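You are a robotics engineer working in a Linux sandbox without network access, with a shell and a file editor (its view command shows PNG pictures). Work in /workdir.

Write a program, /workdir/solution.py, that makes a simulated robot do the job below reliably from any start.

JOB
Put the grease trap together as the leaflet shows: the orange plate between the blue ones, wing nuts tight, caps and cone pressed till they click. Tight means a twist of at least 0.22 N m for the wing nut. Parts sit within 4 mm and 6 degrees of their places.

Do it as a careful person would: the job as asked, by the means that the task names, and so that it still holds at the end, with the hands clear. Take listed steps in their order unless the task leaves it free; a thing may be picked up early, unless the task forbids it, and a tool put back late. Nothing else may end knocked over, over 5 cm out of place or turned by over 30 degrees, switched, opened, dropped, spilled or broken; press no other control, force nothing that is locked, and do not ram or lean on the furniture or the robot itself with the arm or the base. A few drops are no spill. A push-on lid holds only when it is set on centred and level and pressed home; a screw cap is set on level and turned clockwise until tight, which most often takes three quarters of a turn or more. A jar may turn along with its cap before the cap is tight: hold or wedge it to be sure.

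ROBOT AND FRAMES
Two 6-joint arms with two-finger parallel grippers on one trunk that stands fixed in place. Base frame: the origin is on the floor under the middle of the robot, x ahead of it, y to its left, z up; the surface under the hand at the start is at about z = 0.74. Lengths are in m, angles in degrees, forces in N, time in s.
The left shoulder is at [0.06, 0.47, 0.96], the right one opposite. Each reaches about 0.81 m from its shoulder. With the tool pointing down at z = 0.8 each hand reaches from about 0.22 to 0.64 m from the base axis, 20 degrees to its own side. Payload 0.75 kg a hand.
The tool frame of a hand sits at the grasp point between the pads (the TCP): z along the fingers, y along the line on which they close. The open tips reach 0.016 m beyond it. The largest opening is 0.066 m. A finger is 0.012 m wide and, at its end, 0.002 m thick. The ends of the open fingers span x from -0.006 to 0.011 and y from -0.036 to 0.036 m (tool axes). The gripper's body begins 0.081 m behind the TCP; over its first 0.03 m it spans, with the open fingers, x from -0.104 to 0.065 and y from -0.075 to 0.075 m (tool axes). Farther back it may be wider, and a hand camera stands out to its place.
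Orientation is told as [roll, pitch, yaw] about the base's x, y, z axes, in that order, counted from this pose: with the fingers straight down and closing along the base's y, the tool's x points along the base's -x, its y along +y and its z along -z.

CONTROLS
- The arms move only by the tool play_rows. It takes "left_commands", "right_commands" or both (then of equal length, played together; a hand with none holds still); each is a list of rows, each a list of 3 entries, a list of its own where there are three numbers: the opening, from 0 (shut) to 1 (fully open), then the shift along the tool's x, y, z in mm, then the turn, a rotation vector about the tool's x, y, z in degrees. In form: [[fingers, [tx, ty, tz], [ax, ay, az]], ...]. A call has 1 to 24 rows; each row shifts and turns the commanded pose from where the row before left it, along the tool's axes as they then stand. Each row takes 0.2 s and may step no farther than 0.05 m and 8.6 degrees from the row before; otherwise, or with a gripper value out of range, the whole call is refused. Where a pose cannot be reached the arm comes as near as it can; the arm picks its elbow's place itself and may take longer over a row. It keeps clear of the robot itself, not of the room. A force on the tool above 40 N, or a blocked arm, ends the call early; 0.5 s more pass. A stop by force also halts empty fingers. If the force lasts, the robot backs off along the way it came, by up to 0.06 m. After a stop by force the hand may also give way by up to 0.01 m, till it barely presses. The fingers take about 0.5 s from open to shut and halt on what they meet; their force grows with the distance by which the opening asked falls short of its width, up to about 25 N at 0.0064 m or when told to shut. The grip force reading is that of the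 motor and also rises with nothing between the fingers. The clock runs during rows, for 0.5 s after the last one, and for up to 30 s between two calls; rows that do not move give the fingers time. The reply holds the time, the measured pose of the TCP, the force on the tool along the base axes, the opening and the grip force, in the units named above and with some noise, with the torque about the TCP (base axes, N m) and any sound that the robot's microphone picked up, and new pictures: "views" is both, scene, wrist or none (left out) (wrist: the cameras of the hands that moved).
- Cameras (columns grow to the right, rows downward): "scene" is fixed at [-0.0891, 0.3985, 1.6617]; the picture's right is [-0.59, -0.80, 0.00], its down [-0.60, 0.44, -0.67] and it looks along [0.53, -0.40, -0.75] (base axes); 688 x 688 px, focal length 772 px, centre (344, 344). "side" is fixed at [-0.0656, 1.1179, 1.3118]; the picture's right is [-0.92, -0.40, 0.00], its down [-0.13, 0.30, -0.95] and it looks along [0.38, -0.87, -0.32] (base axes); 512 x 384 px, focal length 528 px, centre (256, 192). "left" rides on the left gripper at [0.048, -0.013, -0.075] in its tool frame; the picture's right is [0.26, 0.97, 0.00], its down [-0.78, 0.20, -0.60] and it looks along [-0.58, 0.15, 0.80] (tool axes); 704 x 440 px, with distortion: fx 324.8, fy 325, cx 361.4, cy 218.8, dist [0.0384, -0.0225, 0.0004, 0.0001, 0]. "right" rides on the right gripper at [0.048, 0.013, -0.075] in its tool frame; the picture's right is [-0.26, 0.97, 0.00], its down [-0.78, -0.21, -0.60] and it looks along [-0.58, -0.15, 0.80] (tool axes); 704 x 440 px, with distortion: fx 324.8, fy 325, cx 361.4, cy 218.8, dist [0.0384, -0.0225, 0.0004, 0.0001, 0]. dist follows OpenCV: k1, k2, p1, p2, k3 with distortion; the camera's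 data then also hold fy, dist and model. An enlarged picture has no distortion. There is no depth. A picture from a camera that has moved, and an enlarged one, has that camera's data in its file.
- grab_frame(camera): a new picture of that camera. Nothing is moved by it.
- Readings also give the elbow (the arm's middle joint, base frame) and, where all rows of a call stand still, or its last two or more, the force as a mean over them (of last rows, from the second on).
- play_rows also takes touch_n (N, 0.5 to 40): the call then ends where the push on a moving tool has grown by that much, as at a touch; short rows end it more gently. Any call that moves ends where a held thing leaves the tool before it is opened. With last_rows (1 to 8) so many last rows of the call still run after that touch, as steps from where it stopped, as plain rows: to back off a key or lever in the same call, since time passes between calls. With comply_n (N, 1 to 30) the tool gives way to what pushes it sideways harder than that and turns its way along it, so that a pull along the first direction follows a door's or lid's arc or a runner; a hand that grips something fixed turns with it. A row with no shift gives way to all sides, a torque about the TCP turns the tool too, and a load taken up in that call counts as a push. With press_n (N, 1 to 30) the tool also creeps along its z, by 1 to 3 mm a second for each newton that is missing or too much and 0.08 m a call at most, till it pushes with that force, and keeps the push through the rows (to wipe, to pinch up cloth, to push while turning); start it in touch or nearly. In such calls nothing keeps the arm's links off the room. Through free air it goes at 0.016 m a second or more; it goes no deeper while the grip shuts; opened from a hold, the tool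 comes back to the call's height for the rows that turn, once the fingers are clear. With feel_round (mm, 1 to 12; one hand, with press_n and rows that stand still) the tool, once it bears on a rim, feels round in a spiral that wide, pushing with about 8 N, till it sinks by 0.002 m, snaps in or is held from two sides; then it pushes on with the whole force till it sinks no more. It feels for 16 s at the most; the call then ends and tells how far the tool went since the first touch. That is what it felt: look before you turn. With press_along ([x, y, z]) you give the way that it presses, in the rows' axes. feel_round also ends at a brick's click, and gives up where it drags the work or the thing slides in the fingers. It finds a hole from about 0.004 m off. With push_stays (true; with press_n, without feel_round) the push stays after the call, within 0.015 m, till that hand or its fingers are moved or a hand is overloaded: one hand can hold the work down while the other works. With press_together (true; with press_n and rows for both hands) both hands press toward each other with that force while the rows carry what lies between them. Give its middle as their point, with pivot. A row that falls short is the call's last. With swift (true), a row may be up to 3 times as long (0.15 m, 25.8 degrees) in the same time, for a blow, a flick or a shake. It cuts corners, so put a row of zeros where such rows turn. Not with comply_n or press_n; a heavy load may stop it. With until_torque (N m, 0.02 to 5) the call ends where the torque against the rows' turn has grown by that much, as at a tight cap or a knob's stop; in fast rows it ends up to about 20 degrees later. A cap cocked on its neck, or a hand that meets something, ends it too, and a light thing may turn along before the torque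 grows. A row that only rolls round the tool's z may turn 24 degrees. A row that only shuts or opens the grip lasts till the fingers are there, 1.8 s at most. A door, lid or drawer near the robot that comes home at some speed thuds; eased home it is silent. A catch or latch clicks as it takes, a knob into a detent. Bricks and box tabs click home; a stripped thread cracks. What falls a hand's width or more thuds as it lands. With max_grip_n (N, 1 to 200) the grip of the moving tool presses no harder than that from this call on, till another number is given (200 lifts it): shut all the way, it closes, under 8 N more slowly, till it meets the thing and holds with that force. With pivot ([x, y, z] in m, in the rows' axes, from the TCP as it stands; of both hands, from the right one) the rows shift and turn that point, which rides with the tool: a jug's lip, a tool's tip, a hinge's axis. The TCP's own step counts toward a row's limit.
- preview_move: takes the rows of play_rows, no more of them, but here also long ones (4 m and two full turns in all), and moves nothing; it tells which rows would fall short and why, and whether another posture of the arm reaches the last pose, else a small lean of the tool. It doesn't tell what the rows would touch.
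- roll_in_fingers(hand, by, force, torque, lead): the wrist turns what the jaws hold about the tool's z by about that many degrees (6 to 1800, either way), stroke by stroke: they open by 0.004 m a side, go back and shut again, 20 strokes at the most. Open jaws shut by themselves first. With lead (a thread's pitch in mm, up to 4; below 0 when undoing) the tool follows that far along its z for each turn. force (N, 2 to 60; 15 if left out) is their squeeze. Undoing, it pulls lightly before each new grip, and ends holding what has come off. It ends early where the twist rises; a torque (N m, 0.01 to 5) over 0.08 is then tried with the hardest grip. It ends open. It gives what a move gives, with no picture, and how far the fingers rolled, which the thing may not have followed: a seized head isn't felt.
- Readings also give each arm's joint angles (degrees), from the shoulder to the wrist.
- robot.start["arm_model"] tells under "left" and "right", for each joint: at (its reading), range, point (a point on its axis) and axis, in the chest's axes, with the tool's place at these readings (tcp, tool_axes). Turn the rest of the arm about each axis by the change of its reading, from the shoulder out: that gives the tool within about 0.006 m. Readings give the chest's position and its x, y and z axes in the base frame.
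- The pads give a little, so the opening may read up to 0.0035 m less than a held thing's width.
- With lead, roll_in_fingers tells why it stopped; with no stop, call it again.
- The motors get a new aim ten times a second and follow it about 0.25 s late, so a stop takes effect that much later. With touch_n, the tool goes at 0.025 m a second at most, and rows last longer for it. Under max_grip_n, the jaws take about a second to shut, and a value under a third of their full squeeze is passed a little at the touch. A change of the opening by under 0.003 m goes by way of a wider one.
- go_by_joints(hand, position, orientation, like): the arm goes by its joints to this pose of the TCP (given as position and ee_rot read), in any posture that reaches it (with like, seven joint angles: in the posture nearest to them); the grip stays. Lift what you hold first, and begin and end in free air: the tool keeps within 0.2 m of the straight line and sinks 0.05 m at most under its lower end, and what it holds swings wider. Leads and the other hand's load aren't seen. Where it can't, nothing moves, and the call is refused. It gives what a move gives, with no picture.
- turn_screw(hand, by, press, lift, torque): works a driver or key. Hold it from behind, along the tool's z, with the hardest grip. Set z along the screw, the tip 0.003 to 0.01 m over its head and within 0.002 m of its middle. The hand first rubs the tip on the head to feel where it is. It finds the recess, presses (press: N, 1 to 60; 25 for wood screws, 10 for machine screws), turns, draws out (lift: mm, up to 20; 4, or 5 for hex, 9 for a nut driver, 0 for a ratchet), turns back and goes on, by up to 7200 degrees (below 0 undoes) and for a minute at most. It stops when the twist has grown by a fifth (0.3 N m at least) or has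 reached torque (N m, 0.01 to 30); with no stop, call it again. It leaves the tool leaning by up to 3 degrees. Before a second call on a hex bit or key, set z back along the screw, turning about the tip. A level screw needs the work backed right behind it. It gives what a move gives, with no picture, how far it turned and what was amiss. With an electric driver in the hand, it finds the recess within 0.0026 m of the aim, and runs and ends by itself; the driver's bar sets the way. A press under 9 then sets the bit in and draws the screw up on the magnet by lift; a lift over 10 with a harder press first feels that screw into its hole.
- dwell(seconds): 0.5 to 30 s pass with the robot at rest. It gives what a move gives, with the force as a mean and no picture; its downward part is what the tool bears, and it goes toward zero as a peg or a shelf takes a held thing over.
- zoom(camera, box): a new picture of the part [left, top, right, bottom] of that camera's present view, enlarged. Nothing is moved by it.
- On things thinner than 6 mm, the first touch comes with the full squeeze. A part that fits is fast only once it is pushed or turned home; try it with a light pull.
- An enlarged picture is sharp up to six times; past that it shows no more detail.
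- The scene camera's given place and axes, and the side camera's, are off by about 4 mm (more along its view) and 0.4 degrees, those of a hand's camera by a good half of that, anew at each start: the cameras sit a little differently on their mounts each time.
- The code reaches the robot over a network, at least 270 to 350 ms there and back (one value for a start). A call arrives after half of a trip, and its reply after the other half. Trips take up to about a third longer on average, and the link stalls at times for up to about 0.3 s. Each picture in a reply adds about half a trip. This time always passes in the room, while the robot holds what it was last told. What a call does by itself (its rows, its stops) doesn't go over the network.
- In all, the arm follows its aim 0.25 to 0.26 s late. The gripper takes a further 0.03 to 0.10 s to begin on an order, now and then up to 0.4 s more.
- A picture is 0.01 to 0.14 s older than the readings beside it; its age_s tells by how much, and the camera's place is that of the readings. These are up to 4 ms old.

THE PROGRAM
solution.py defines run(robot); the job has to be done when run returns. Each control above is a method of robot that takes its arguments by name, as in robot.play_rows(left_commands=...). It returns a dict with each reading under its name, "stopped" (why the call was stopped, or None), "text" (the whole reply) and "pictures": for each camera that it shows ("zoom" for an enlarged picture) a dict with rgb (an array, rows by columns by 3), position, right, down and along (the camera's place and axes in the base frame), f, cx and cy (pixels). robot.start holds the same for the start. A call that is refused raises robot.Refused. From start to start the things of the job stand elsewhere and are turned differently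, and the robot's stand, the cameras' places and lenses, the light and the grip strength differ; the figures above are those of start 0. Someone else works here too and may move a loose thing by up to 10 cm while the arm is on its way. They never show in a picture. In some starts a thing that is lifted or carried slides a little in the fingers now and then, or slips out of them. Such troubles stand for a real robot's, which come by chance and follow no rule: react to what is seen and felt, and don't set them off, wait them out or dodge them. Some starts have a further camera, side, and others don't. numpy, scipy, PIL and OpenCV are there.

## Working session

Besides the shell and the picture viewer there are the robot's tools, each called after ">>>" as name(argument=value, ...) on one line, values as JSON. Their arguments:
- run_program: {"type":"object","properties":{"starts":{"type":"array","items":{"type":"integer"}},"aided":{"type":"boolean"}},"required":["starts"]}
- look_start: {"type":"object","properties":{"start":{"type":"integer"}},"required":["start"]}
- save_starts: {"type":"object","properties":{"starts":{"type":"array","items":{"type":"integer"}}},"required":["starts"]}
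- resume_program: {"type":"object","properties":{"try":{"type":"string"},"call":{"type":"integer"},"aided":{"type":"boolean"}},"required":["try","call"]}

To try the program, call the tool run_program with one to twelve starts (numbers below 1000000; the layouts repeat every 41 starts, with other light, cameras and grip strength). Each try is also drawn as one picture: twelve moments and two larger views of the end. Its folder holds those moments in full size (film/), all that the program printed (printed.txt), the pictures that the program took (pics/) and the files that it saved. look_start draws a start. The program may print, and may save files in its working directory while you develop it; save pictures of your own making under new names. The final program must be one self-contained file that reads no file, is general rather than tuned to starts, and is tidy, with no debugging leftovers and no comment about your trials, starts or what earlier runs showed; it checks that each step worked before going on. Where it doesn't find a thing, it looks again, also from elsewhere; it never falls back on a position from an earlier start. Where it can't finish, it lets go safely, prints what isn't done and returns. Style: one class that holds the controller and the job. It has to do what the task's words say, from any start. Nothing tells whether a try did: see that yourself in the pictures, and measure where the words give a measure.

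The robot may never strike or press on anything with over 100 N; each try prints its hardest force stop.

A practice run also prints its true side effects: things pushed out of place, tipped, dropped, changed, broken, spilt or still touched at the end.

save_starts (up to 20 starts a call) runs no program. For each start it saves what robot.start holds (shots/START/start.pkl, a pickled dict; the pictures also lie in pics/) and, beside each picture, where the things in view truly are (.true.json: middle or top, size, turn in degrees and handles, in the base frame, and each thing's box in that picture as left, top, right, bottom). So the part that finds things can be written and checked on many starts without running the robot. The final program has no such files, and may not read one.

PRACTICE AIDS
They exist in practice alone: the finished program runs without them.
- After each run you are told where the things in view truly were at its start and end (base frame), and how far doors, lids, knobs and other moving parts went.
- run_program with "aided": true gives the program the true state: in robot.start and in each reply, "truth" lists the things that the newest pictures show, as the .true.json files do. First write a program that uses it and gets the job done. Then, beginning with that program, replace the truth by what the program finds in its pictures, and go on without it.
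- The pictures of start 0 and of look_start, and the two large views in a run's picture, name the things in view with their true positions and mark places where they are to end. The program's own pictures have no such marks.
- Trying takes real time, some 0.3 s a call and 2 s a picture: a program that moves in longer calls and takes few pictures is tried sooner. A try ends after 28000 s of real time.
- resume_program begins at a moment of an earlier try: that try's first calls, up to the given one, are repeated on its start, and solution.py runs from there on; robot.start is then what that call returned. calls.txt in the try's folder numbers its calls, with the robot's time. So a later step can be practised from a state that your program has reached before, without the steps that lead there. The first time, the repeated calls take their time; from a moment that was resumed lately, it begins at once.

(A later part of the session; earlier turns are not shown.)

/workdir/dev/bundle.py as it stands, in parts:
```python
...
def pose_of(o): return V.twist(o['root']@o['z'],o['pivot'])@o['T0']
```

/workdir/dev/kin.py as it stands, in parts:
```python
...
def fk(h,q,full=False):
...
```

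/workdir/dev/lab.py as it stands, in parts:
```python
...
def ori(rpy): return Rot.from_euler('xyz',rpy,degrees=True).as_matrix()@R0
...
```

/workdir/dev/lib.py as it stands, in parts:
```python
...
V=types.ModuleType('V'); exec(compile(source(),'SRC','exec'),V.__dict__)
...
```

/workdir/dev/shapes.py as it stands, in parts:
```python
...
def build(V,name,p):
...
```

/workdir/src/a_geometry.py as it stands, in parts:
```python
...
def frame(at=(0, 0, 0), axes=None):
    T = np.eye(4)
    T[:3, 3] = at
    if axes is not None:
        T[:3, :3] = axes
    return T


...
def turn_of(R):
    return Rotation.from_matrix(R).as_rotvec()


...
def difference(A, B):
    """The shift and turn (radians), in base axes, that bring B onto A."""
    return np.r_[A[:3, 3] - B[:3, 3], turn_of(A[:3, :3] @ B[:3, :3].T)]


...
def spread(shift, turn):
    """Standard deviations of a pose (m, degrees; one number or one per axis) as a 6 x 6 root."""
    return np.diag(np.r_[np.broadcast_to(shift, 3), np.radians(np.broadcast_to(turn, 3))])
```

View /workdir/tmp/m.png

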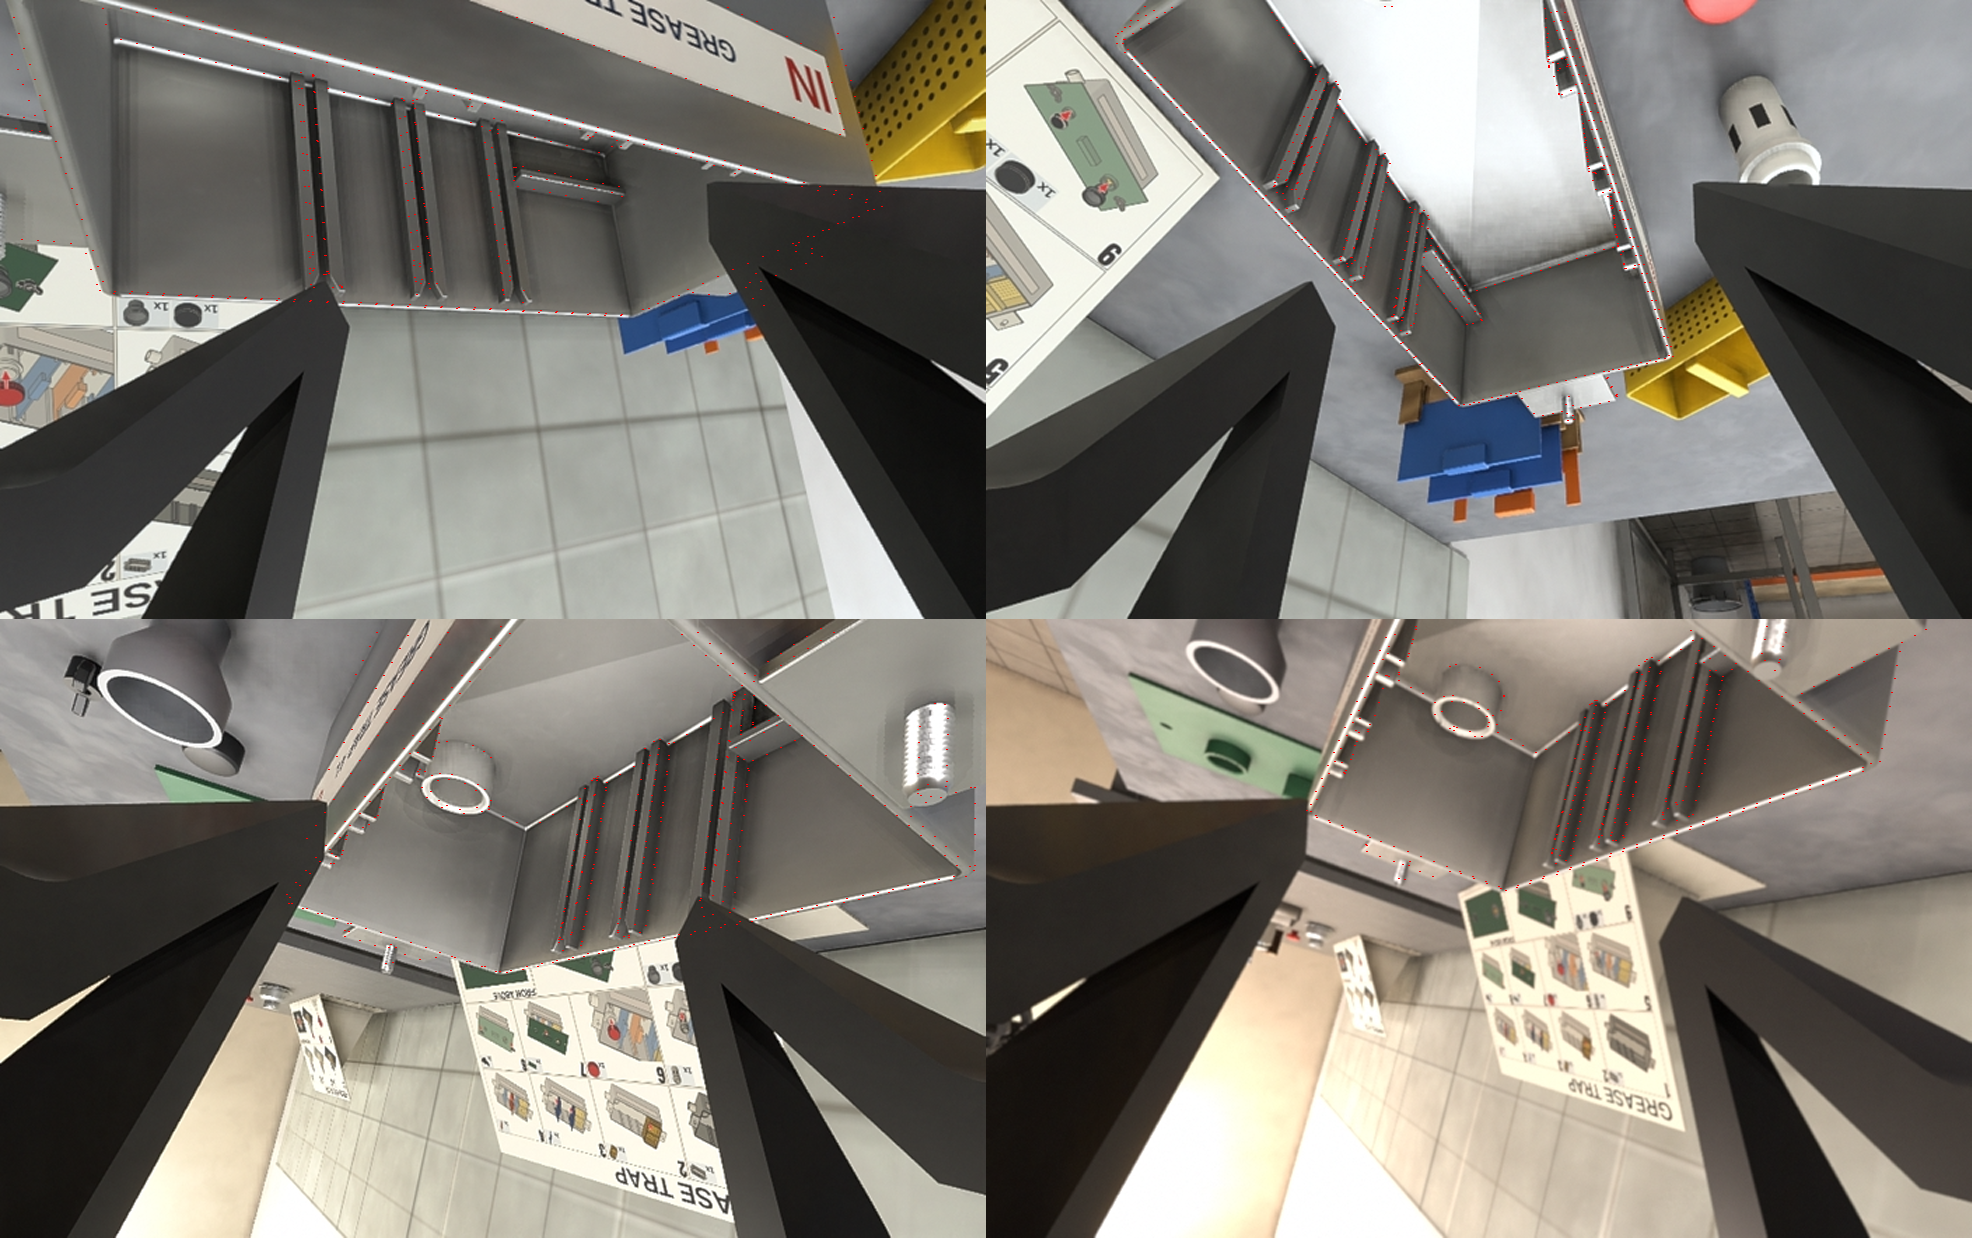

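```bash
cd /workdir; cat > tmp/t3.py <<'E'
import sys; sys.path.insert(0,'/workdir/dev')
from bundle import *
from lab import ori; from kin import *
P,obs=pickle.load(open('tmp/tank.pkl','rb'))
P.update(gap=3,rt=4,top=5.5,sr=3.2,rz=117,rc=110,ry=64); S=shapes.build(V,'tank',P)
out=[]
for o in obs:
    r=V.fit([o['view']],S,pose_of(o),V.spread(.002,.7),rounds=3)
    cam=o['T0']@V.inv(r.pose)@o['view'].pose; h=o['h']
    tool=V.frame(o['r'][h+'_position'],ori(o['r'][h+'_ee_rot'])); mount=V.inv(tool)@o['view'].pose
    true=cam@V.inv(mount); d=V.difference(true,tool); E=V.inv(tool)@true
    out.append((o['st'],h,jq(o['r'],h),tool,true,r.match,r.information,o['r']))
    if len(out)<=33: print(o['st'],h[0],jq(o['r'],h).round(),f'{r.match:.2f} base',(d[:3]*1000).round(1),np.degrees(d[3:]).round(1),'tool',(E[:3,3]*1000).round(1),np.degrees(V.turn_of(E[:3,:3])).round(1))
pickle.dump(out,open('tmp/kerr.pkl','wb'))
E
python3 tmp/t3.py | sed 's/  */ /g'
```

```text
1 r [ 66. 46. 55. -46. 76. 91.] 0.71 base [ 7.2 -7.2 4.7] [-2.6 -0.3 0.3] tool [-9.5 -5.1 2.9] [ 1.5 -1. -1.9]
1 r [ 17. 14. 103. 53. 51. -91.] 0.66 base [1.7 5.7 1.6] [-0.4 -0.1 3. ] tool [-5.3 -0.4 3.1] [-2. 0.4 -2.3]
1 r [ 60. 5. 116. -52. 30. 73.] 0.63 base [15.1 1.4 -0. ] [-2.8 -1.5 0.3] tool [-10. -5.4 10. ] [ 2. -0.1 -2.5]
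1 r [ 46. 13. 112. -21. 12. 25.] 0.58 base [ 9.3 1.6 -2.5] [-2.9 -0.4 1.2] tool [-4.1 -4.7 7.5] [ 0.9 1.6 -2.6]
1 r [ 37. 16. 109. 44. 16. -54.] 0.61 base [ 3.2 4.3 -0. ] [-1.5 0.1 2.7] tool [-3.7 0.1 3.8] [-1.3 1.3 -2.5]
1 r [ 57. 31. 51. -16. 86. 38.] 0.69 base [ 7.6 -1. -0.9] [-3.2 0. 0.7] tool [-6.2 -3.2 3.4] [ 2.6 1. -1.7]
1 r [ 35. 37. 58. 14. 70. -38.] 0.60 base [ 4.2 -2.5 -3.2] [-1.2 -0.1 2.7] tool [ 1.9 -4.8 2.5] [-0.4 1.2 -2.6]
1 r [ 49. 26. 68. -11. 70. -14.] 0.69 base [ 7.2 -4.9 -1. ] [-2. 0.4 1.7] tool [ 1.9 -8.1 2.8] [ 0. 1.5 -2.2]
1 r [ 53. 36. 52. -17. 82. 7.] 0.59 base [ 7.9 -7.3 0.2] [-2. 0.4 1.4] tool [ 0.3 -10.4 2.8] [ 0.6 1.3 -2. ]
1 r [ 36. 20. 73. 8. 69. -44.] 0.72 base [ 3.6 -0. -2.5] [-1.9 0.1 2.1] tool [ 0.2 -3.3 2.9] [-0.5 1.6 -2.3]
1 r [ 69. 46. 51. -45. 81. 92.] 0.69 base [ 7.2 -5.6 4.3] [-2.9 -0.3 -0.1] tool [-9.1 -3.4 2.9] [ 1.9 -1.1 -1.8]
1 l [ 74. 44. 55. -45. 71. 82.] 0.71 base [12.4 7.3 -0.3] [ 3.3 -0.2 1.9] tool [-8.2 7.9 8.8] [-3.7 0. 1. ]
1 l [ 55. 17. 103. -28. 20. 35.] 0.64 base [11.3 6.9 -2.9] [3.3 0.5 0.6] tool [-0.5 12.7 4.8] [-1.9 2.6 1. ]
1 l [ 58. 18. 100. -39. 25. 51.] 0.64 base [13. 8.1 -1.7] [3.2 0.1 1. ] tool [-2.6 14.2 5.2] [-2.4 2. 1.1]
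1 l [ 69. 18. 97. -48. 41. 73.] 0.68 base [13.3 7.5 -0.3] [ 3.2 -0.7 1.5] tool [-5.7 12.6 6.5] [-3.3 0.9 1.2]
1 l [ 45. 15. 105. 18. 18. -24.] 0.60 base [ 5. 2.6 -2.3] [ 2.6 1.5 -0.9] tool [1. 5.5 2.3] [0.5 3. 0.9]
1 l [ 38. 24. 93. 43. 30. -62.] 0.60 base [ 3.7 -1. -1.3] [ 1.5 1.1 -1.8] tool [-0.8 3. 2.6] [1.5 1.8 1. ]
1 l [ 71. 44. 56. -45. 68. 80.] 0.68 base [13. 10.1 0. ] [2.9 0.2 1.2] tool [-8.4 11.1 8.8] [-2.9 0.5 1.2]
1 l [ 36. 16. 103. 44. 31. -63.] 0.65 base [ 3.9 -1.7 -0.6] [ 1.4 1.5 -1.8] tool [-1.9 2.9 2.6] [1.9 1.9 0.7]
1 l [ 67. 32. 79. -47. 48. 75.] 0.67 base [13.6 8.9 -0.4] [ 3.1 -0.3 1.4] tool [-6.8 12.6 7.7] [-3.1 0.7 1.1]
1 l [ 49. 32. 51. -1. 78. -15.] 0.66 base [ 6.8 2. -2.8] [ 2.8 1.3 -0.8] tool [-0.2 6.7 3.8] [0.2 2.9 1.1]
1 l [ 66. 35. 74. -47. 48. 75.] 0.71 base [14.6 10.3 -0.6] [ 2.9 -0.1 1.2] tool [-7.3 13.9 8.4] [-2.8 0.7 1.2]
2 r [ 15. 22. 90. 50. 56. -88.] 0.63 base [ 3.3 -4.8 9.6] [ 2.4 0.1 -2.7] tool [-4. -4.1 -9.7] [ 1.4 -2.3 2.3]
2 r [ 53. 10. 109. -45. 26. 61.] 0.67 base [-1.8 -3. 3.4] [ 2.2 1.7 -2.4] tool [-0.3 -1.9 -4.5] [-0.2 0.6 3.7]
2 r [ 40. 18. 103. 0. 14. 0.] 0.61 base [ 2.6 -3. 4.4] [ 2.6 0.8 -2.5] tool [-3.2 -4. -3.1] [-0.1 -1. 3.6]
2 r [ 32. 22. 98. 42. 21. -54.] 0.60 base [ 2.2 -9. 7.1] [ 2.6 0.6 -2.8] tool [-1. -7.2 -9.1] [ 0.5 -1.7 3.5]
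2 r [ 44. 33. 56. -10. 74. -20.] 0.66 base [-3.6 -2.9 4.2] [ 2.8 0.9 -1.1] tool [ 3.1 0.8 -5.4] [-1.6 -1.7 2.1]
2 r [ 32. 30. 58. 9. 75. -47.] 0.73 base [-3. -0. 7.] [ 2.5 0.2 -1.6] tool [-1.6 2.2 -7.1] [-0.2 -2.2 1.9]
2 r [ 65. 26. 84. -48. 57. 84.] 0.73 base [-3.9 -2.2 -0.4] [ 1.9 2. -2.3] tool [ 3.1 -2. -2.6] [0.2 1.9 3. ]
2 r [ 39. 9. 112. 10. 15. -12.] 0.69 base [ 1. -4.7 6.6] [ 2.4 0.8 -2.8] tool [-2.8 -4.1 -6.4] [ 0.3 -1.1 3.6]
2 r [ 43. 10. 111. -17. 15. 21.] 0.67 base [ 0.1 -3.3 5.6] [ 2.4 1.2 -2.8] tool [-2.6 -2.7 -5.3] [ 0.1 -0.5 3.8]
2 r [ 60. 36. 73. -48. 57. 83.] 0.66 base [-4.5 -5.4 -1.2] [ 2.4 1.4 -1.6] tool [ 4. -5.4 -2.2] [-0.6 1.4 2.8]
2 r [ 56. 7. 111. -46. 30. 65.] 0.68 base [-2.2 -0.9 3.1] [ 1.9 1.8 -2.8] tool [-0.5 0.1 -3.9] [0.2 0.9 3.7]
```

```bash
cd /workdir; cat > tmp/t4.py <<'E'
import sys; sys.path.insert(0,'/workdir/dev')
from lib import *
from kin import *
out=pickle.load(open('tmp/kerr.pkl','rb'))
def jac(h,q):
    p,R,pts,ax=fk(h,q,True); return np.array([np.r_[np.cross(a,p-c),a] for c,a in zip(pts,ax)]).T,p,R,pts,ax
def grav(h,q):
    p,R,pts,ax=fk(h,q,True); m=[(0.8,(pts[1]+pts[2])/2,2),(0.7,(pts[2]+pts[4])/2,3),(0.9,pts[4]+R[:,2]*.1-R[:,0]*.015,6)]
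    return np.array([sum(ax[j]@np.cross(c-pts[j],[0,0,-9.81*w]) for w,c,k in m if j<k) for j in range(6)])
for use in(['off','mount'],['off','mount','grav'],['off','mount','grav','base'],['off','mount','grav','base','gain'],['off','mount','grav','base','fric']):
  print(use)
  for st in(1,2):
    for h in('right','left'):
        D=[o for o in out if o[0]==st and o[1]==h]; A=[];y=[];W=[]
        for o in D:
            q=o[2]; J,p,R,_,_=jac(h,q); B=[]; s=[]
            tau=J.T@np.r_[o[7][h+'_wrist_force'],o[7][h+'_torque']]
            RR=np.kron(np.eye(2),R)
            for u in use:
                if u=='off': B.append(J); s+=[np.radians(2)]*6
                if u=='mount': B.append(RR); s+=[.0025]*3+[np.radians(.3)]*3
                if u=='grav': B.append(J*grav(h,q)); s+=list(np.radians([0,.1,.2,1,1,1]))
                if u=='base': B.append(np.eye(6)[:,:3]); s+=[.003]*3
                if u=='gain': B.append(J*np.radians(q)); s+=[.02]*6
                if u=='fric': B.append(J*np.tanh(tau/[.5,1,1,.1,.1,.1])); s+=[np.radians(.4)]*6
            w=np.r_[[1/.001]*3,[1/np.radians(.3)]*3]
            A.append(np.hstack(B)*s*w[:,None]); y.append(V.difference(o[4],o[3])*w)
        A=np.array(A); y=np.array(y); n=A.shape[2]
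        def sol(k): a=A[k].reshape(-1,n); return np.linalg.solve(a.T@a+np.eye(n),a.T@y[k].ravel())
        loo=np.array([y[i]-A[i]@sol(np.arange(len(A))!=i) for i in range(len(A))])/w
        x=sol(np.arange(len(A)))*s
        print(' ',st,h[0],'loo rms',np.sqrt((loo[:,:3]**2).mean(0))*1000,np.degrees(np.sqrt((loo[:,3:]**2).mean(0))),'off',np.degrees(x[:6]),'mount',x[6:9]*1000,np.degrees(x[12:18]) if len(use)==3 else np.degrees(x[21:]))
E
python3 tmp/t4.py | sed 's/  */ /g'
```

```text
['off', 'mount']
 1 r loo rms [1.33 2.7 1.53] [0.45 0.33 0.32] off [-0.29 0.84 -1.55 -0.91 2.2 -2.06] mount [-3.02 -0.5 2.6 ] []
 1 l loo rms [0.77 1.57 0.74] [0.16 0.26 0.24] off [-0.83 1.22 -0.98 -0.2 2.45 -1.43] mount [-7.46 0.52 -2.22] []
 2 r loo rms [1.29 2.39 1.08] [0.21 0.21 0.25] off [-0.77 -0.5 0.03 2.56 -0.38 0.64] mount [ 2.39 0.98 -2.57] []
 2 l loo rms [0.53 0.42 0.5 ] [0.15 0.19 0.18] off [-1.2 -0.24 -0.2 3.49 -0.22 1. ] mount [-1.7 0.89 -1.25] []
['off', 'mount', 'grav']
 1 r loo rms [1.68 2.48 1.07] [0.41 0.27 0.28] off [-0.33 1.75 -1.63 -0.73 2.34 -2.19] mount [-1.88 -0.31 2.02] [ 0. -0.1 -0.04 -0.79 -0.65 0.1 ]
 1 l loo rms [0.67 1.58 0.82] [0.2 0.22 0.26] off [-0.82 1.28 -0.57 -0.07 2.32 -1.49] mount [-6.86 0.87 -2.06] [ 0. -0.01 -0.13 -0.43 0.43 0.04]
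 2 r loo rms [1.16 2.37 0.79] [0.24 0.25 0.26] off [-0.75 -0.89 -0.16 2.54 -0.22 0.66] mount [ 2.82 0.89 -2.41] [ 0. 0.05 0.04 -0.01 -0.43 0.03]
 2 l loo rms [0.55 0.45 0.52] [0.14 0.19 0.16] off [-1.19 -0.54 -0.22 3.48 -0.12 0.99] mount [-0.18 0.87 -0.69] [ 0. 0.03 -0.03 -0.45 -0.22 0. ]
['off', 'mount', 'grav', 'base']
 1 r loo rms [1.72 2.4 1.09] [0.4 0.23 0.27] off [-0.23 1.59 -1.44 -0.77 2.14 -2.05] mount [-0.76 -0.61 3.93] []
 1 l loo rms [0.72 1.38 0.71] [0.21 0.22 0.26] off [-0.66 0.47 -0.05 -0.13 2.29 -1.3 ] mount [-4.73 1.59 -1.3 ] []
 2 r loo rms [0.78 2.12 0.63] [0.21 0.21 0.27] off [-0.92 0.6 -0.78 2.54 -0.27 0.54] mount [ 0.98 0.2 -0.93] []
 2 l loo rms [0.53 0.51 0.51] [0.14 0.19 0.16] off [-1.21 -0.36 -0.32 3.48 -0.14 0.98] mount [-0.29 0.81 -0.42] []
['off', 'mount', 'grav', 'base', 'gain']
 1 r loo rms [1.77 2.19 1.11] [0.4 0.23 0.27] off [ 0.11 1.74 0.17 -0.74 2.4 -2.07] mount [ 0.28 -0.81 1.54] [-0.51 -1.23 -0.81 0.3 -0.57 0.08]
 1 l loo rms [0.76 1.1 0.76] [0.21 0.2 0.23] off [-0.56 0.7 -0.67 0. 2.16 -1.44] mount [-4.3 1.99 -1.15] [-0.1 0.41 0.29 0.25 0.02 0.33]
 2 r loo rms [0.85 2.05 0.78] [0.22 0.19 0.25] off [-0.64 0.97 -0.22 2.53 -0.12 0.53] mount [ 1.65 0.19 -2.39] [-0.41 -0.54 -0.45 -0.2 -0.36 -0.02]
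 2 l loo rms [0.53 0.52 0.53] [0.14 0.21 0.16] off [-1.35 -0.37 -0.06 3.45 -0.16 0.99] mount [-0.52 0.85 -0.06] [ 0.18 0.16 -0.06 0.31 0. 0.14]
['off', 'mount', 'grav', 'base', 'fric']
 1 r loo rms [1.83 2.69 1.18] [0.39 0.25 0.25] off [-0.27 1.69 -1.02 -0.77 2.06 -2.08] mount [-0.62 -0.79 3.92] [-0.02 0.14 -0.11 -0.07 0.09 -0.01]
 1 l loo rms [0.53 1.44 0.79] [0.2 0.21 0.27] off [-0.62 0.52 -0.22 -0.09 2.31 -1.3 ] mount [-3.98 1.96 -1.71] [ 0.09 0.02 0.03 0.02 -0.09 0.09]
 2 r loo rms [0.78 2.29 0.73] [0.24 0.23 0.25] off [-0.92 0.62 -0.91 2.53 -0.25 0.55] mount [ 0.75 0.26 -0.87] [-0.01 -0.06 0.05 -0.09 -0.05 0.13]
 2 l loo rms [0.54 0.52 0.77] [0.13 0.18 0.17] off [-1.2 -0.34 -0.38 3.47 -0.18 0.99] mount [-0.19 0.81 -0.57] [ 0.01 0.03 0.01 -0.04 0.01 0.01]
```

```bash
cd /workdir; ls; wc -l src/* dev/*; cat solution.py
```

```text
dev
pics
runs
shots
solution.py
src
start0
tmp
     15 src/0_head.py
     76 src/a_geometry.py
     61 src/c_mesh.py
    190 src/e_vision.py
      0 dev/__pycache__
     32 dev/bundle.py
     28 dev/kin.py
     59 dev/lab.py
     26 dev/lib.py
     51 dev/shapes.py
    538 total
import sys; sys.path.insert(0,'/workdir/dev')
from lab import *
from kin import *
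def run(robot):
    L=Lab(robot)
    T={t['name']:t for t in robot.start['truth']}
    rng=np.random.default_rng(1)
    tk=np.array(T['grease trap tank']['centre'])
    L.go('left',[0.25,0.75,1.05],[0,0,0])
    L.go('right',[0.25,-0.75,1.05],[0,0,0])
    for n,t in T.items():
        s=np.array(t['size']); r=np.array([1,1,0])*max(s[:2])*0.5+[0.008,0.008,s[2]/2]
        if 'baffle' not in n: L.zoom_at('scene',box(t['centre'],r),pad=4)
    for h,sg in(('right',-1),('left',1)):
        k=0
        while k<11:
            az=rng.uniform(-80,20)*sg; t=rng.choice([0,0,20,45]); sp=rng.uniform(-70,70) if t<30 else 0
            R=tilt(az,t,sp); d=rng.uniform(0.2,0.33)
            look=R@np.array([-0.3,0.12*sg,0.95])
            p=tk+[0,0,0.03]-look*d-R@np.array([0.048,-0.013*sg,-0.075])
            w=p-R[:,2]*0.2-[0.06,0.47*sg,0.96]
            if p[2]<0.92 or np.linalg.norm(w)>0.58: continue
            k+=1
            L.go(h,p,R,still=2)
            L.call('zoom',camera=h,box=[60,0,644,365])
        L.go(h,[0.25,0.75*sg,1.05],[0,0,0])
    L.save()wc: dev/__pycache__: Is a directory
```

```bash
cd /workdir; cat src/0_head.py src/a_geometry.py src/c_mesh.py src/e_vision.py
```

```text
"""Puts the grease trap together with two soft arms and their cameras."""
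import math
from types import SimpleNamespace as Record

import cv2
import numpy as np
from scipy.spatial.transform import Rotation

BENCH = 0.74
NOTHING, MASKED, STEEL, GREY, WHITE, BLACK, YELLOW, BLUE, ORANGE, GREEN, RED, WOOD, PAPER = range(13)
PAINTS = np.array([(125, 125, 127), (35, 35, 35), (125, 125, 123), (120, 120, 125), (230, 230, 226), (38, 38, 38),
                   (215, 175, 35), (50, 100, 190), (215, 100, 35), (60, 120, 75), (230, 55, 45), (140, 105, 65),
                   (215, 208, 195)], np.float32)


# ---------------------------------------------------------------- rigid motions

def rx(deg):
    c, s = math.cos(math.radians(deg)), math.sin(math.radians(deg))
    return np.array([[1, 0, 0], [0, c, -s], [0, s, c]])


def ry(deg):
    c, s = math.cos(math.radians(deg)), math.sin(math.radians(deg))
    return np.array([[c, 0, s], [0, 1, 0], [-s, 0, c]])


def rz(deg):
    c, s = math.cos(math.radians(deg)), math.sin(math.radians(deg))
    return np.array([[c, -s, 0], [s, c, 0], [0, 0, 1]])


def frame(at=(0, 0, 0), axes=None):
    T = np.eye(4)
    T[:3, 3] = at
    if axes is not None:
        T[:3, :3] = axes
    return T


def inv(T):
    return frame(-T[:3, :3].T @ T[:3, 3], T[:3, :3].T)


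def apply(T, points):
    return np.asarray(points, float) @ T[:3, :3].T + T[:3, 3]


def shifted(T, by):
    return frame(T[:3, 3] + by, T[:3, :3])


def rotation(vector):
    return cv2.Rodrigues(np.asarray(vector, float))[0]


def turn_of(R):
    return Rotation.from_matrix(R).as_rotvec()


def twist(step, pivot):
    """The motion that shifts by step[:3] and turns by step[3:] (radians) about the pivot."""
    R = rotation(step[3:])
    return frame(pivot - R @ pivot + step[:3], R)


def difference(A, B):
    """The shift and turn (radians), in base axes, that bring B onto A."""
    return np.r_[A[:3, 3] - B[:3, 3], turn_of(A[:3, :3] @ B[:3, :3].T)]


def blend(A, B, share):
    return twist(difference(B, A) * share, A[:3, 3]) @ A


def heading(T):
    return math.degrees(math.atan2(T[1, 0], T[0, 0]))


def lean_of(T):
    return math.degrees(math.acos(np.clip(T[2, 2], -1, 1)))


def wrap(deg, period=360.0):
    return (deg + period / 2) % period - period / 2


def spread(shift, turn):
    """Standard deviations of a pose (m, degrees; one number or one per axis) as a 6 x 6 root."""
    return np.diag(np.r_[np.broadcast_to(shift, 3), np.radians(np.broadcast_to(turn, 3))])

# ---------------------------------------------------------------- meshes (given in mm)

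def loft(rings, paint):
    """A closed solid through rings of points that run anticlockwise about the way they are stacked."""
    rings = np.array(rings, float) / 1000
    m, n = rings.shape[:2]
    faces = []
    for i in range(m - 1):
        for j in range(n):
            a, b = i * n + j, i * n + (j + 1) % n
            faces += [(a, b, b + n), (a, b + n, a + n)]
    top = (m - 1) * n
    for j in range(1, n - 1):
        faces += [(0, j + 1, j), (top, top + j, top + j + 1)]
    return rings.reshape(-1, 3), np.array(faces), paint


def prism(outline, axis, low, high, paint):
    """A convex outline over the two axes that follow `axis`, drawn out along it."""
    outline = np.array(outline, float)
    if cv2.contourArea(outline.astype(np.float32), True) < 0:
        outline = outline[::-1]
    rings = [np.roll(np.c_[np.full(len(outline), h), outline], axis, 1) for h in sorted((low, high))]
    return loft(rings, paint)


def slab(x, y, z, paint):
    return prism([(x[0], y[0]), (x[1], y[0]), (x[1], y[1]), (x[0], y[1])], 2, *z, paint)


def lathe(profile, paint, x=0.0, sides=32):
    """A round solid about an upright axis; the (radius, height) profile runs up outside, down inside."""
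    a = np.arange(sides) * 2 * np.pi / sides
    return loft([np.c_[x + r * np.cos(a), r * np.sin(a), np.full(sides, z)] for r, z in profile], paint)


def tub(profile, paint):
    """A box with round corners through (half length, half width, corner radius, height) rings."""
    a = np.radians(np.repeat([0, 90, 180, 270], 4) + np.tile([0, 30, 60, 90], 4))
    sx, sy = np.repeat([1, -1, -1, 1], 4), np.repeat([1, 1, -1, -1], 4)
    return loft([np.c_[sx * (x - r) + r * np.cos(a), sy * (y - r) + r * np.sin(a), np.full(16, z)]
                 for x, y, r, z in profile], paint)


def mesh(*solids):
    """Joins solids, and lists their edges with the two faces that meet in each."""
    starts = np.cumsum([0] + [len(s[0]) for s in solids])
    points = np.vstack([s[0] for s in solids])
    faces = np.vstack([s[1] + k for s, k in zip(solids, starts)])
    paints = np.concatenate([np.full(len(s[1]), s[2]) for s in solids])
    corner = points[faces]
    normals = np.cross(corner[:, 1] - corner[:, 0], corner[:, 2] - corner[:, 0])
    normals /= np.linalg.norm(normals, axis=1, keepdims=True) + 1e-15
    ends = np.sort(np.stack([faces, np.roll(faces, -1, 1)], 2).reshape(-1, 2), 1)
    order = np.lexsort(ends.T)
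    ends, beside = ends[order][::2], (order // 3).reshape(-1, 2)
    bend = np.sum(normals[beside[:, 0]] * normals[beside[:, 1]], 1)
    real = bend < 0.9999
    return Record(points=points, faces=faces, paints=paints, normals=normals,
                  ends=ends[real], beside=beside[real], sharp=bend[real] < 0.8)

# ---------------------------------------------------------------- pictures

def view_of(picture):
    """A picture without distortion, as log colours, with its camera's pose and lens."""
    axes = np.column_stack([picture["right"], picture["down"], picture["along"]])
    rgb = np.ascontiguousarray(picture["rgb"])
    return Record(rgb=rgb, smooth=cv2.GaussianBlur(rgb.astype(np.float32), (0, 0), 0.8),
                  pose=frame(picture["position"], Rotation.from_matrix(axes).as_matrix()),
                  f=float(picture["f"]), centre=np.array([picture["cx"], picture["cy"]]) - 0.5,
                  size=np.array(rgb.shape[1::-1]))


def project(view, points):
    local = apply(inv(view.pose), points)
    return local[..., :2] / np.maximum(local[..., 2:], 1e-3) * view.f + view.centre


def ground(view, pixel, height):
    """Where the ray through a pixel meets a level plane."""
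    ray = view.pose[:3, :3] @ np.r_[(np.asarray(pixel) - view.centre) / view.f, 1]
    return view.pose[:3, 3] + ray * (height - view.pose[2, 3]) / min(ray[2], -1e-3)


def cast(view, bodies, pixels):
    """Depth, paint, normal and body of the first surface behind each pixel."""
    rays = np.c_[(pixels - view.centre) / view.f, np.ones(len(pixels))].astype(np.float32)
    hit = Record(depth=np.full(len(rays), np.inf), paint=np.full(len(rays), NOTHING),
                 normal=np.zeros((len(rays), 3)), body=np.full(len(rays), -1))
    for number, (shape, pose) in enumerate(bodies):
        T = inv(view.pose) @ pose
        points = apply(T, shape.points)
        near = np.arange(len(rays))
        if points[:, 2].min() > 0:
            flat = points[:, :2] / points[:, 2:]
            near = near[((rays[:, :2] >= flat.min(0)) & (rays[:, :2] <= flat.max(0))).all(1)]
        if not len(near):
            continue
        corner = points[shape.faces]
        sides = np.cross(corner, np.roll(corner, -1, 1))
        volume = np.sum(sides[:, 0] * corner[:, 2], 1)
        front = np.flatnonzero(volume < 0)
        sides = sides[front]
        planes = sides.astype(np.float32)
        inside = rays[near] @ planes[:, 0].T <= 0
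        inside &= rays[near] @ planes[:, 1].T <= 0
        i, j = np.nonzero(inside)
        i = near[i]
        third = np.sum(rays[i] * planes[j, 2], 1) <= 0
        i, j = i[third], j[third]
        depth = volume[front[j]] / np.minimum(np.sum(rays[i] * sides[j].sum(1), 1), -1e-15)
        order = np.argsort(-depth)
        order = order[depth[order] < hit.depth[i[order]]]
        i, face = i[order], front[j[order]]
        hit.depth[i], hit.paint[i], hit.body[i] = depth[order], shape.paints[face], number
        hit.normal[i] = shape.normals[face] @ T[:3, :3].T
    return hit


def contour(view, shape, pose, others=(), count=500):
    """Points on the edges of a shape that the view shows, with the paint on either side."""
    points = apply(pose, shape.points)
    eye = view.pose[:3, 3]
    normals = shape.normals @ pose[:3, :3].T
    facing = np.sum(normals * (eye - points[shape.faces[:, 0]]), 1) > 0
    one, two = facing[shape.beside].T
    depth = (points - eye) @ view.pose[:3, 2]
    edges = np.flatnonzero(((one != two) | (one & shape.sharp)) & (depth[shape.ends].min(1) > 0.01))
    a, b = (project(view, points[shape.ends[edges, k]]) for k in (0, 1))
    length = np.linalg.norm(b - a, axis=1) + 1e-9
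    shown = length * ((np.maximum(a, b) > 0) & (np.minimum(a, b) < view.size)).all(1)
    total = np.cumsum(shown)
    marks = np.arange(1.0, total[-1] if len(total) else 0, max(3.0, np.minimum(shown, 700).sum() / (2 * count)))
    k = np.searchsorted(total, marks)
    share = (total[k] - marks) / length[k]
    ends = shape.ends[edges[k]]
    share = share / depth[ends[:, 1]] / (share / depth[ends[:, 1]] + (1 - share) / depth[ends[:, 0]])
    at = points[ends[:, 0]] + share[:, None] * (points[ends[:, 1]] - points[ends[:, 0]])
    pixel, across = project(view, at), (b - a)[k, ::-1] * [1, -1] / length[k, None]
    within = ((pixel > 4) & (pixel < view.size - 5)).all(1)
    at, pixel, across, ends, share = (v[within] for v in (at, pixel, across, ends, share))
    hit = cast(view, [(shape, pose), *others], np.vstack([pixel - 0.6 * across, pixel + 0.6 * across]))
    n, own = len(at), (at - eye) @ view.pose[:3, 2]
    depth, paint, body = hit.depth.reshape(2, n), hit.paint.reshape(2, n), hit.body.reshape(2, n)
    slack = 0.0005 + 4 * own / view.f
    seen = (depth > own - slack).all(0) & (body == 0).any(0) & (paint != MASKED).all(0)
    flush = ((np.sum(hit.normal[:n] * hit.normal[n:], 1) > 0.9) & (paint[0] == paint[1])
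             & (depth < own + 3 * slack).all(0))
    keep = seen & ~flush
    return Record(at=at[keep], pixel=pixel[keep], across=across[keep], paint=paint[:, keep],
                  ends=ends[keep], share=share[keep])


def colours(rgb):
    """Log brightness and two log colour ratios."""
    r, g, b = np.moveaxis(np.log(np.asarray(rgb, np.float32) + 12), -1, 0)
    return np.stack([np.log(np.sum(rgb, -1) / 3 + 12), (r - g) * 0.707, (r + g - 2 * b) * 0.408], -1)


def crossings(view, line, reach):
    """For each contour point, the offsets (px) and merits of the picture's edges that cross its normal."""
    steps = np.arange(-reach - 2, reach + 3, dtype=np.float32)
    along = line.across[:, ::-1] * [1, -1]
    rgb = 0
    for side in (-2, 0, 2):
        grid = (line.pixel + side * along)[:, None] + steps[None, :, None] * line.across[:, None]
        rgb = rgb + cv2.remap(view.smooth, grid.astype(np.float32), None, cv2.INTER_LINEAR,
                              borderMode=cv2.BORDER_REPLICATE) / 3
    slope = (rgb[:, 2:] - rgb[:, :-2])
    level = (rgb[:, 2:] + rgb[:, :-2]) / 2
    level = cv2.blur(level, (5, 1))
    change = colours(np.maximum(level + slope / 2, 0)) - colours(np.maximum(level - slope / 2, 0))
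    expected = colours(PAINTS[line.paint[1]]) - colours(PAINTS[line.paint[0]])
    hue = np.linalg.norm(expected[:, 1:], axis=1)[:, None]
    tint = np.einsum("nlc,nc->nl", change[..., 1:], expected[:, 1:]) / (hue + 1e-6)
    light = change[..., 0]
    grey = np.where(np.abs(expected[:, :1]) > 0.45, np.maximum(light * np.sign(expected[:, :1]), 0), np.abs(light))
    strength = np.where(hue > 0.25, np.maximum(tint, 0) + np.minimum(np.abs(light), 3 * np.maximum(tint, 0)), grey)
    low, mid, high = strength[:, :-2], strength[:, 1:-1], strength[:, 2:]
    merit = np.where((mid > low) & (mid >= high), mid, 0)
    offset = steps[2:-2] + np.clip((high - low) / (2 * (2 * mid - low - high) + 1e-9), -0.5, 0.5)
    merit = merit ** 2 / (merit ** 2 + np.where(hue > 0.25, 0.15, 0.07) ** 2)
    return offset, merit


def leverage(view, line, pivot):
    """Pixels that each contour point moves along its normal for a shift and turn about the pivot."""
    local = apply(inv(view.pose), line.at)
    pull = np.c_[line.across, -np.sum(line.across * local[:, :2], 1) / local[:, 2]] * view.f / local[:, 2:]
    pull = pull @ view.pose[:3, :3].T
    return np.c_[pull, np.cross(line.at - pivot, pull)]


def scatter_search(gain, merit, start, width):
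    """The best of many trial steps, drawn ever closer round the leading ones."""
    random = np.random.default_rng(0)
    pick = np.linspace(0, len(gain) - 1, min(len(gain), 350)).astype(int)
    gain, reach = gain[pick], merit.shape[1] // 2
    trials = random.standard_normal((2500, len(start))) * width
    trials[0] = 0
    scale = max(np.sqrt(np.mean(np.sum(gain ** 2, 1))) * width, 1.0)
    shape = np.linalg.cholesky(np.linalg.inv(gain.T @ gain / len(gain) + np.eye(len(start)) * (scale / width) ** 2 / 9))
    for blur in np.geomspace(max(scale / 5, 1.5), 1.2, 5):
        span = int(2.5 * blur)
        table = np.zeros((len(pick), 2 * (reach + span) + 3), np.float32)
        for k in range(-span, span + 1):
            part = table[:, 1 + span + k:1 + span + k + merit.shape[1]]
            np.maximum(part, merit[pick] * math.exp(-0.5 * (k / blur) ** 2), out=part)
        column = np.clip(np.rint(trials @ gain.T).astype(int) + reach + span + 1, 0, table.shape[1] - 1)
        score = table[np.arange(len(pick)), column].mean(1) - 0.004 * np.sum((start + trials) ** 2, 1)
        best = trials[np.argsort(-score)[:40]]
        trials = np.vstack([best, np.repeat(best, 30, 0) + random.standard_normal((1200, len(start))) @ shape.T * blur * 0.7])
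    return best[0]


def fit(views, shape, guess, root, others=(), pivot=None, rounds=3):
    """The pose near `guess` at which the shape's edges lie on those of the pictures.

    `root` is the root of the guess's covariance about the pivot. The result holds the pose, the share
    of edge points that found an edge (match), their number, and what the pictures tell (information).
    """
    pivot = guess[:3, 3] if pivot is None else pivot
    root = root[:, np.abs(root).sum(0) > 0]
    z = np.zeros(root.shape[1])
    result = Record(pose=guess, match=0.0, count=0, information=np.zeros((6, 6)), step=np.zeros(6))
    for stage in range(rounds):
        pose = twist(root @ z, pivot) @ guess
        lines = [(v, contour(v, shape, pose, others)) for v in views]
        lines = [(v, line) for v, line in lines if len(line.at)]
        if sum(len(line.at) for _, line in lines) < 12:
            return result
        lever = np.vstack([leverage(v, line, pivot + root[:3] @ z) for v, line in lines])
        gain = lever @ root
        width = 1.0 if stage == 0 else 0.25
        search = stage < rounds - 1
        reach = int(np.clip(2.6 * width * np.sqrt(np.mean(np.sum(gain ** 2, 1))), 6, 110)) if search else 6
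        offset, merit = (np.vstack(v) for v in zip(*[crossings(v, line, reach) for v, line in lines]))
        step = scatter_search(gain, merit, z, width) if search else np.zeros_like(z)
        rows = np.arange(len(gain))
        for blur in (2.0, 1.6, 1.3, 1.1, 1.0, 1.0):
            miss = offset - (gain @ step)[:, None]
            vote = merit * np.exp(-0.5 * (miss / (1.3 * blur)) ** 2)
            best = vote.argmax(1)
            weight = vote[rows, best] / (0.6 ** 2 * max(1.0, len(gain) / 100))
            normal = gain.T * weight @ gain + np.eye(len(z))
            step = step + np.linalg.solve(normal, gain.T @ (weight * miss[rows, best]) - (z + step))
        z = z + step
        result = Record(pose=twist(root @ z, pivot) @ guess, match=float(vote[rows, best].mean()), count=len(gain),
                        information=lever.T * weight @ lever, step=root @ z)
    return result
```

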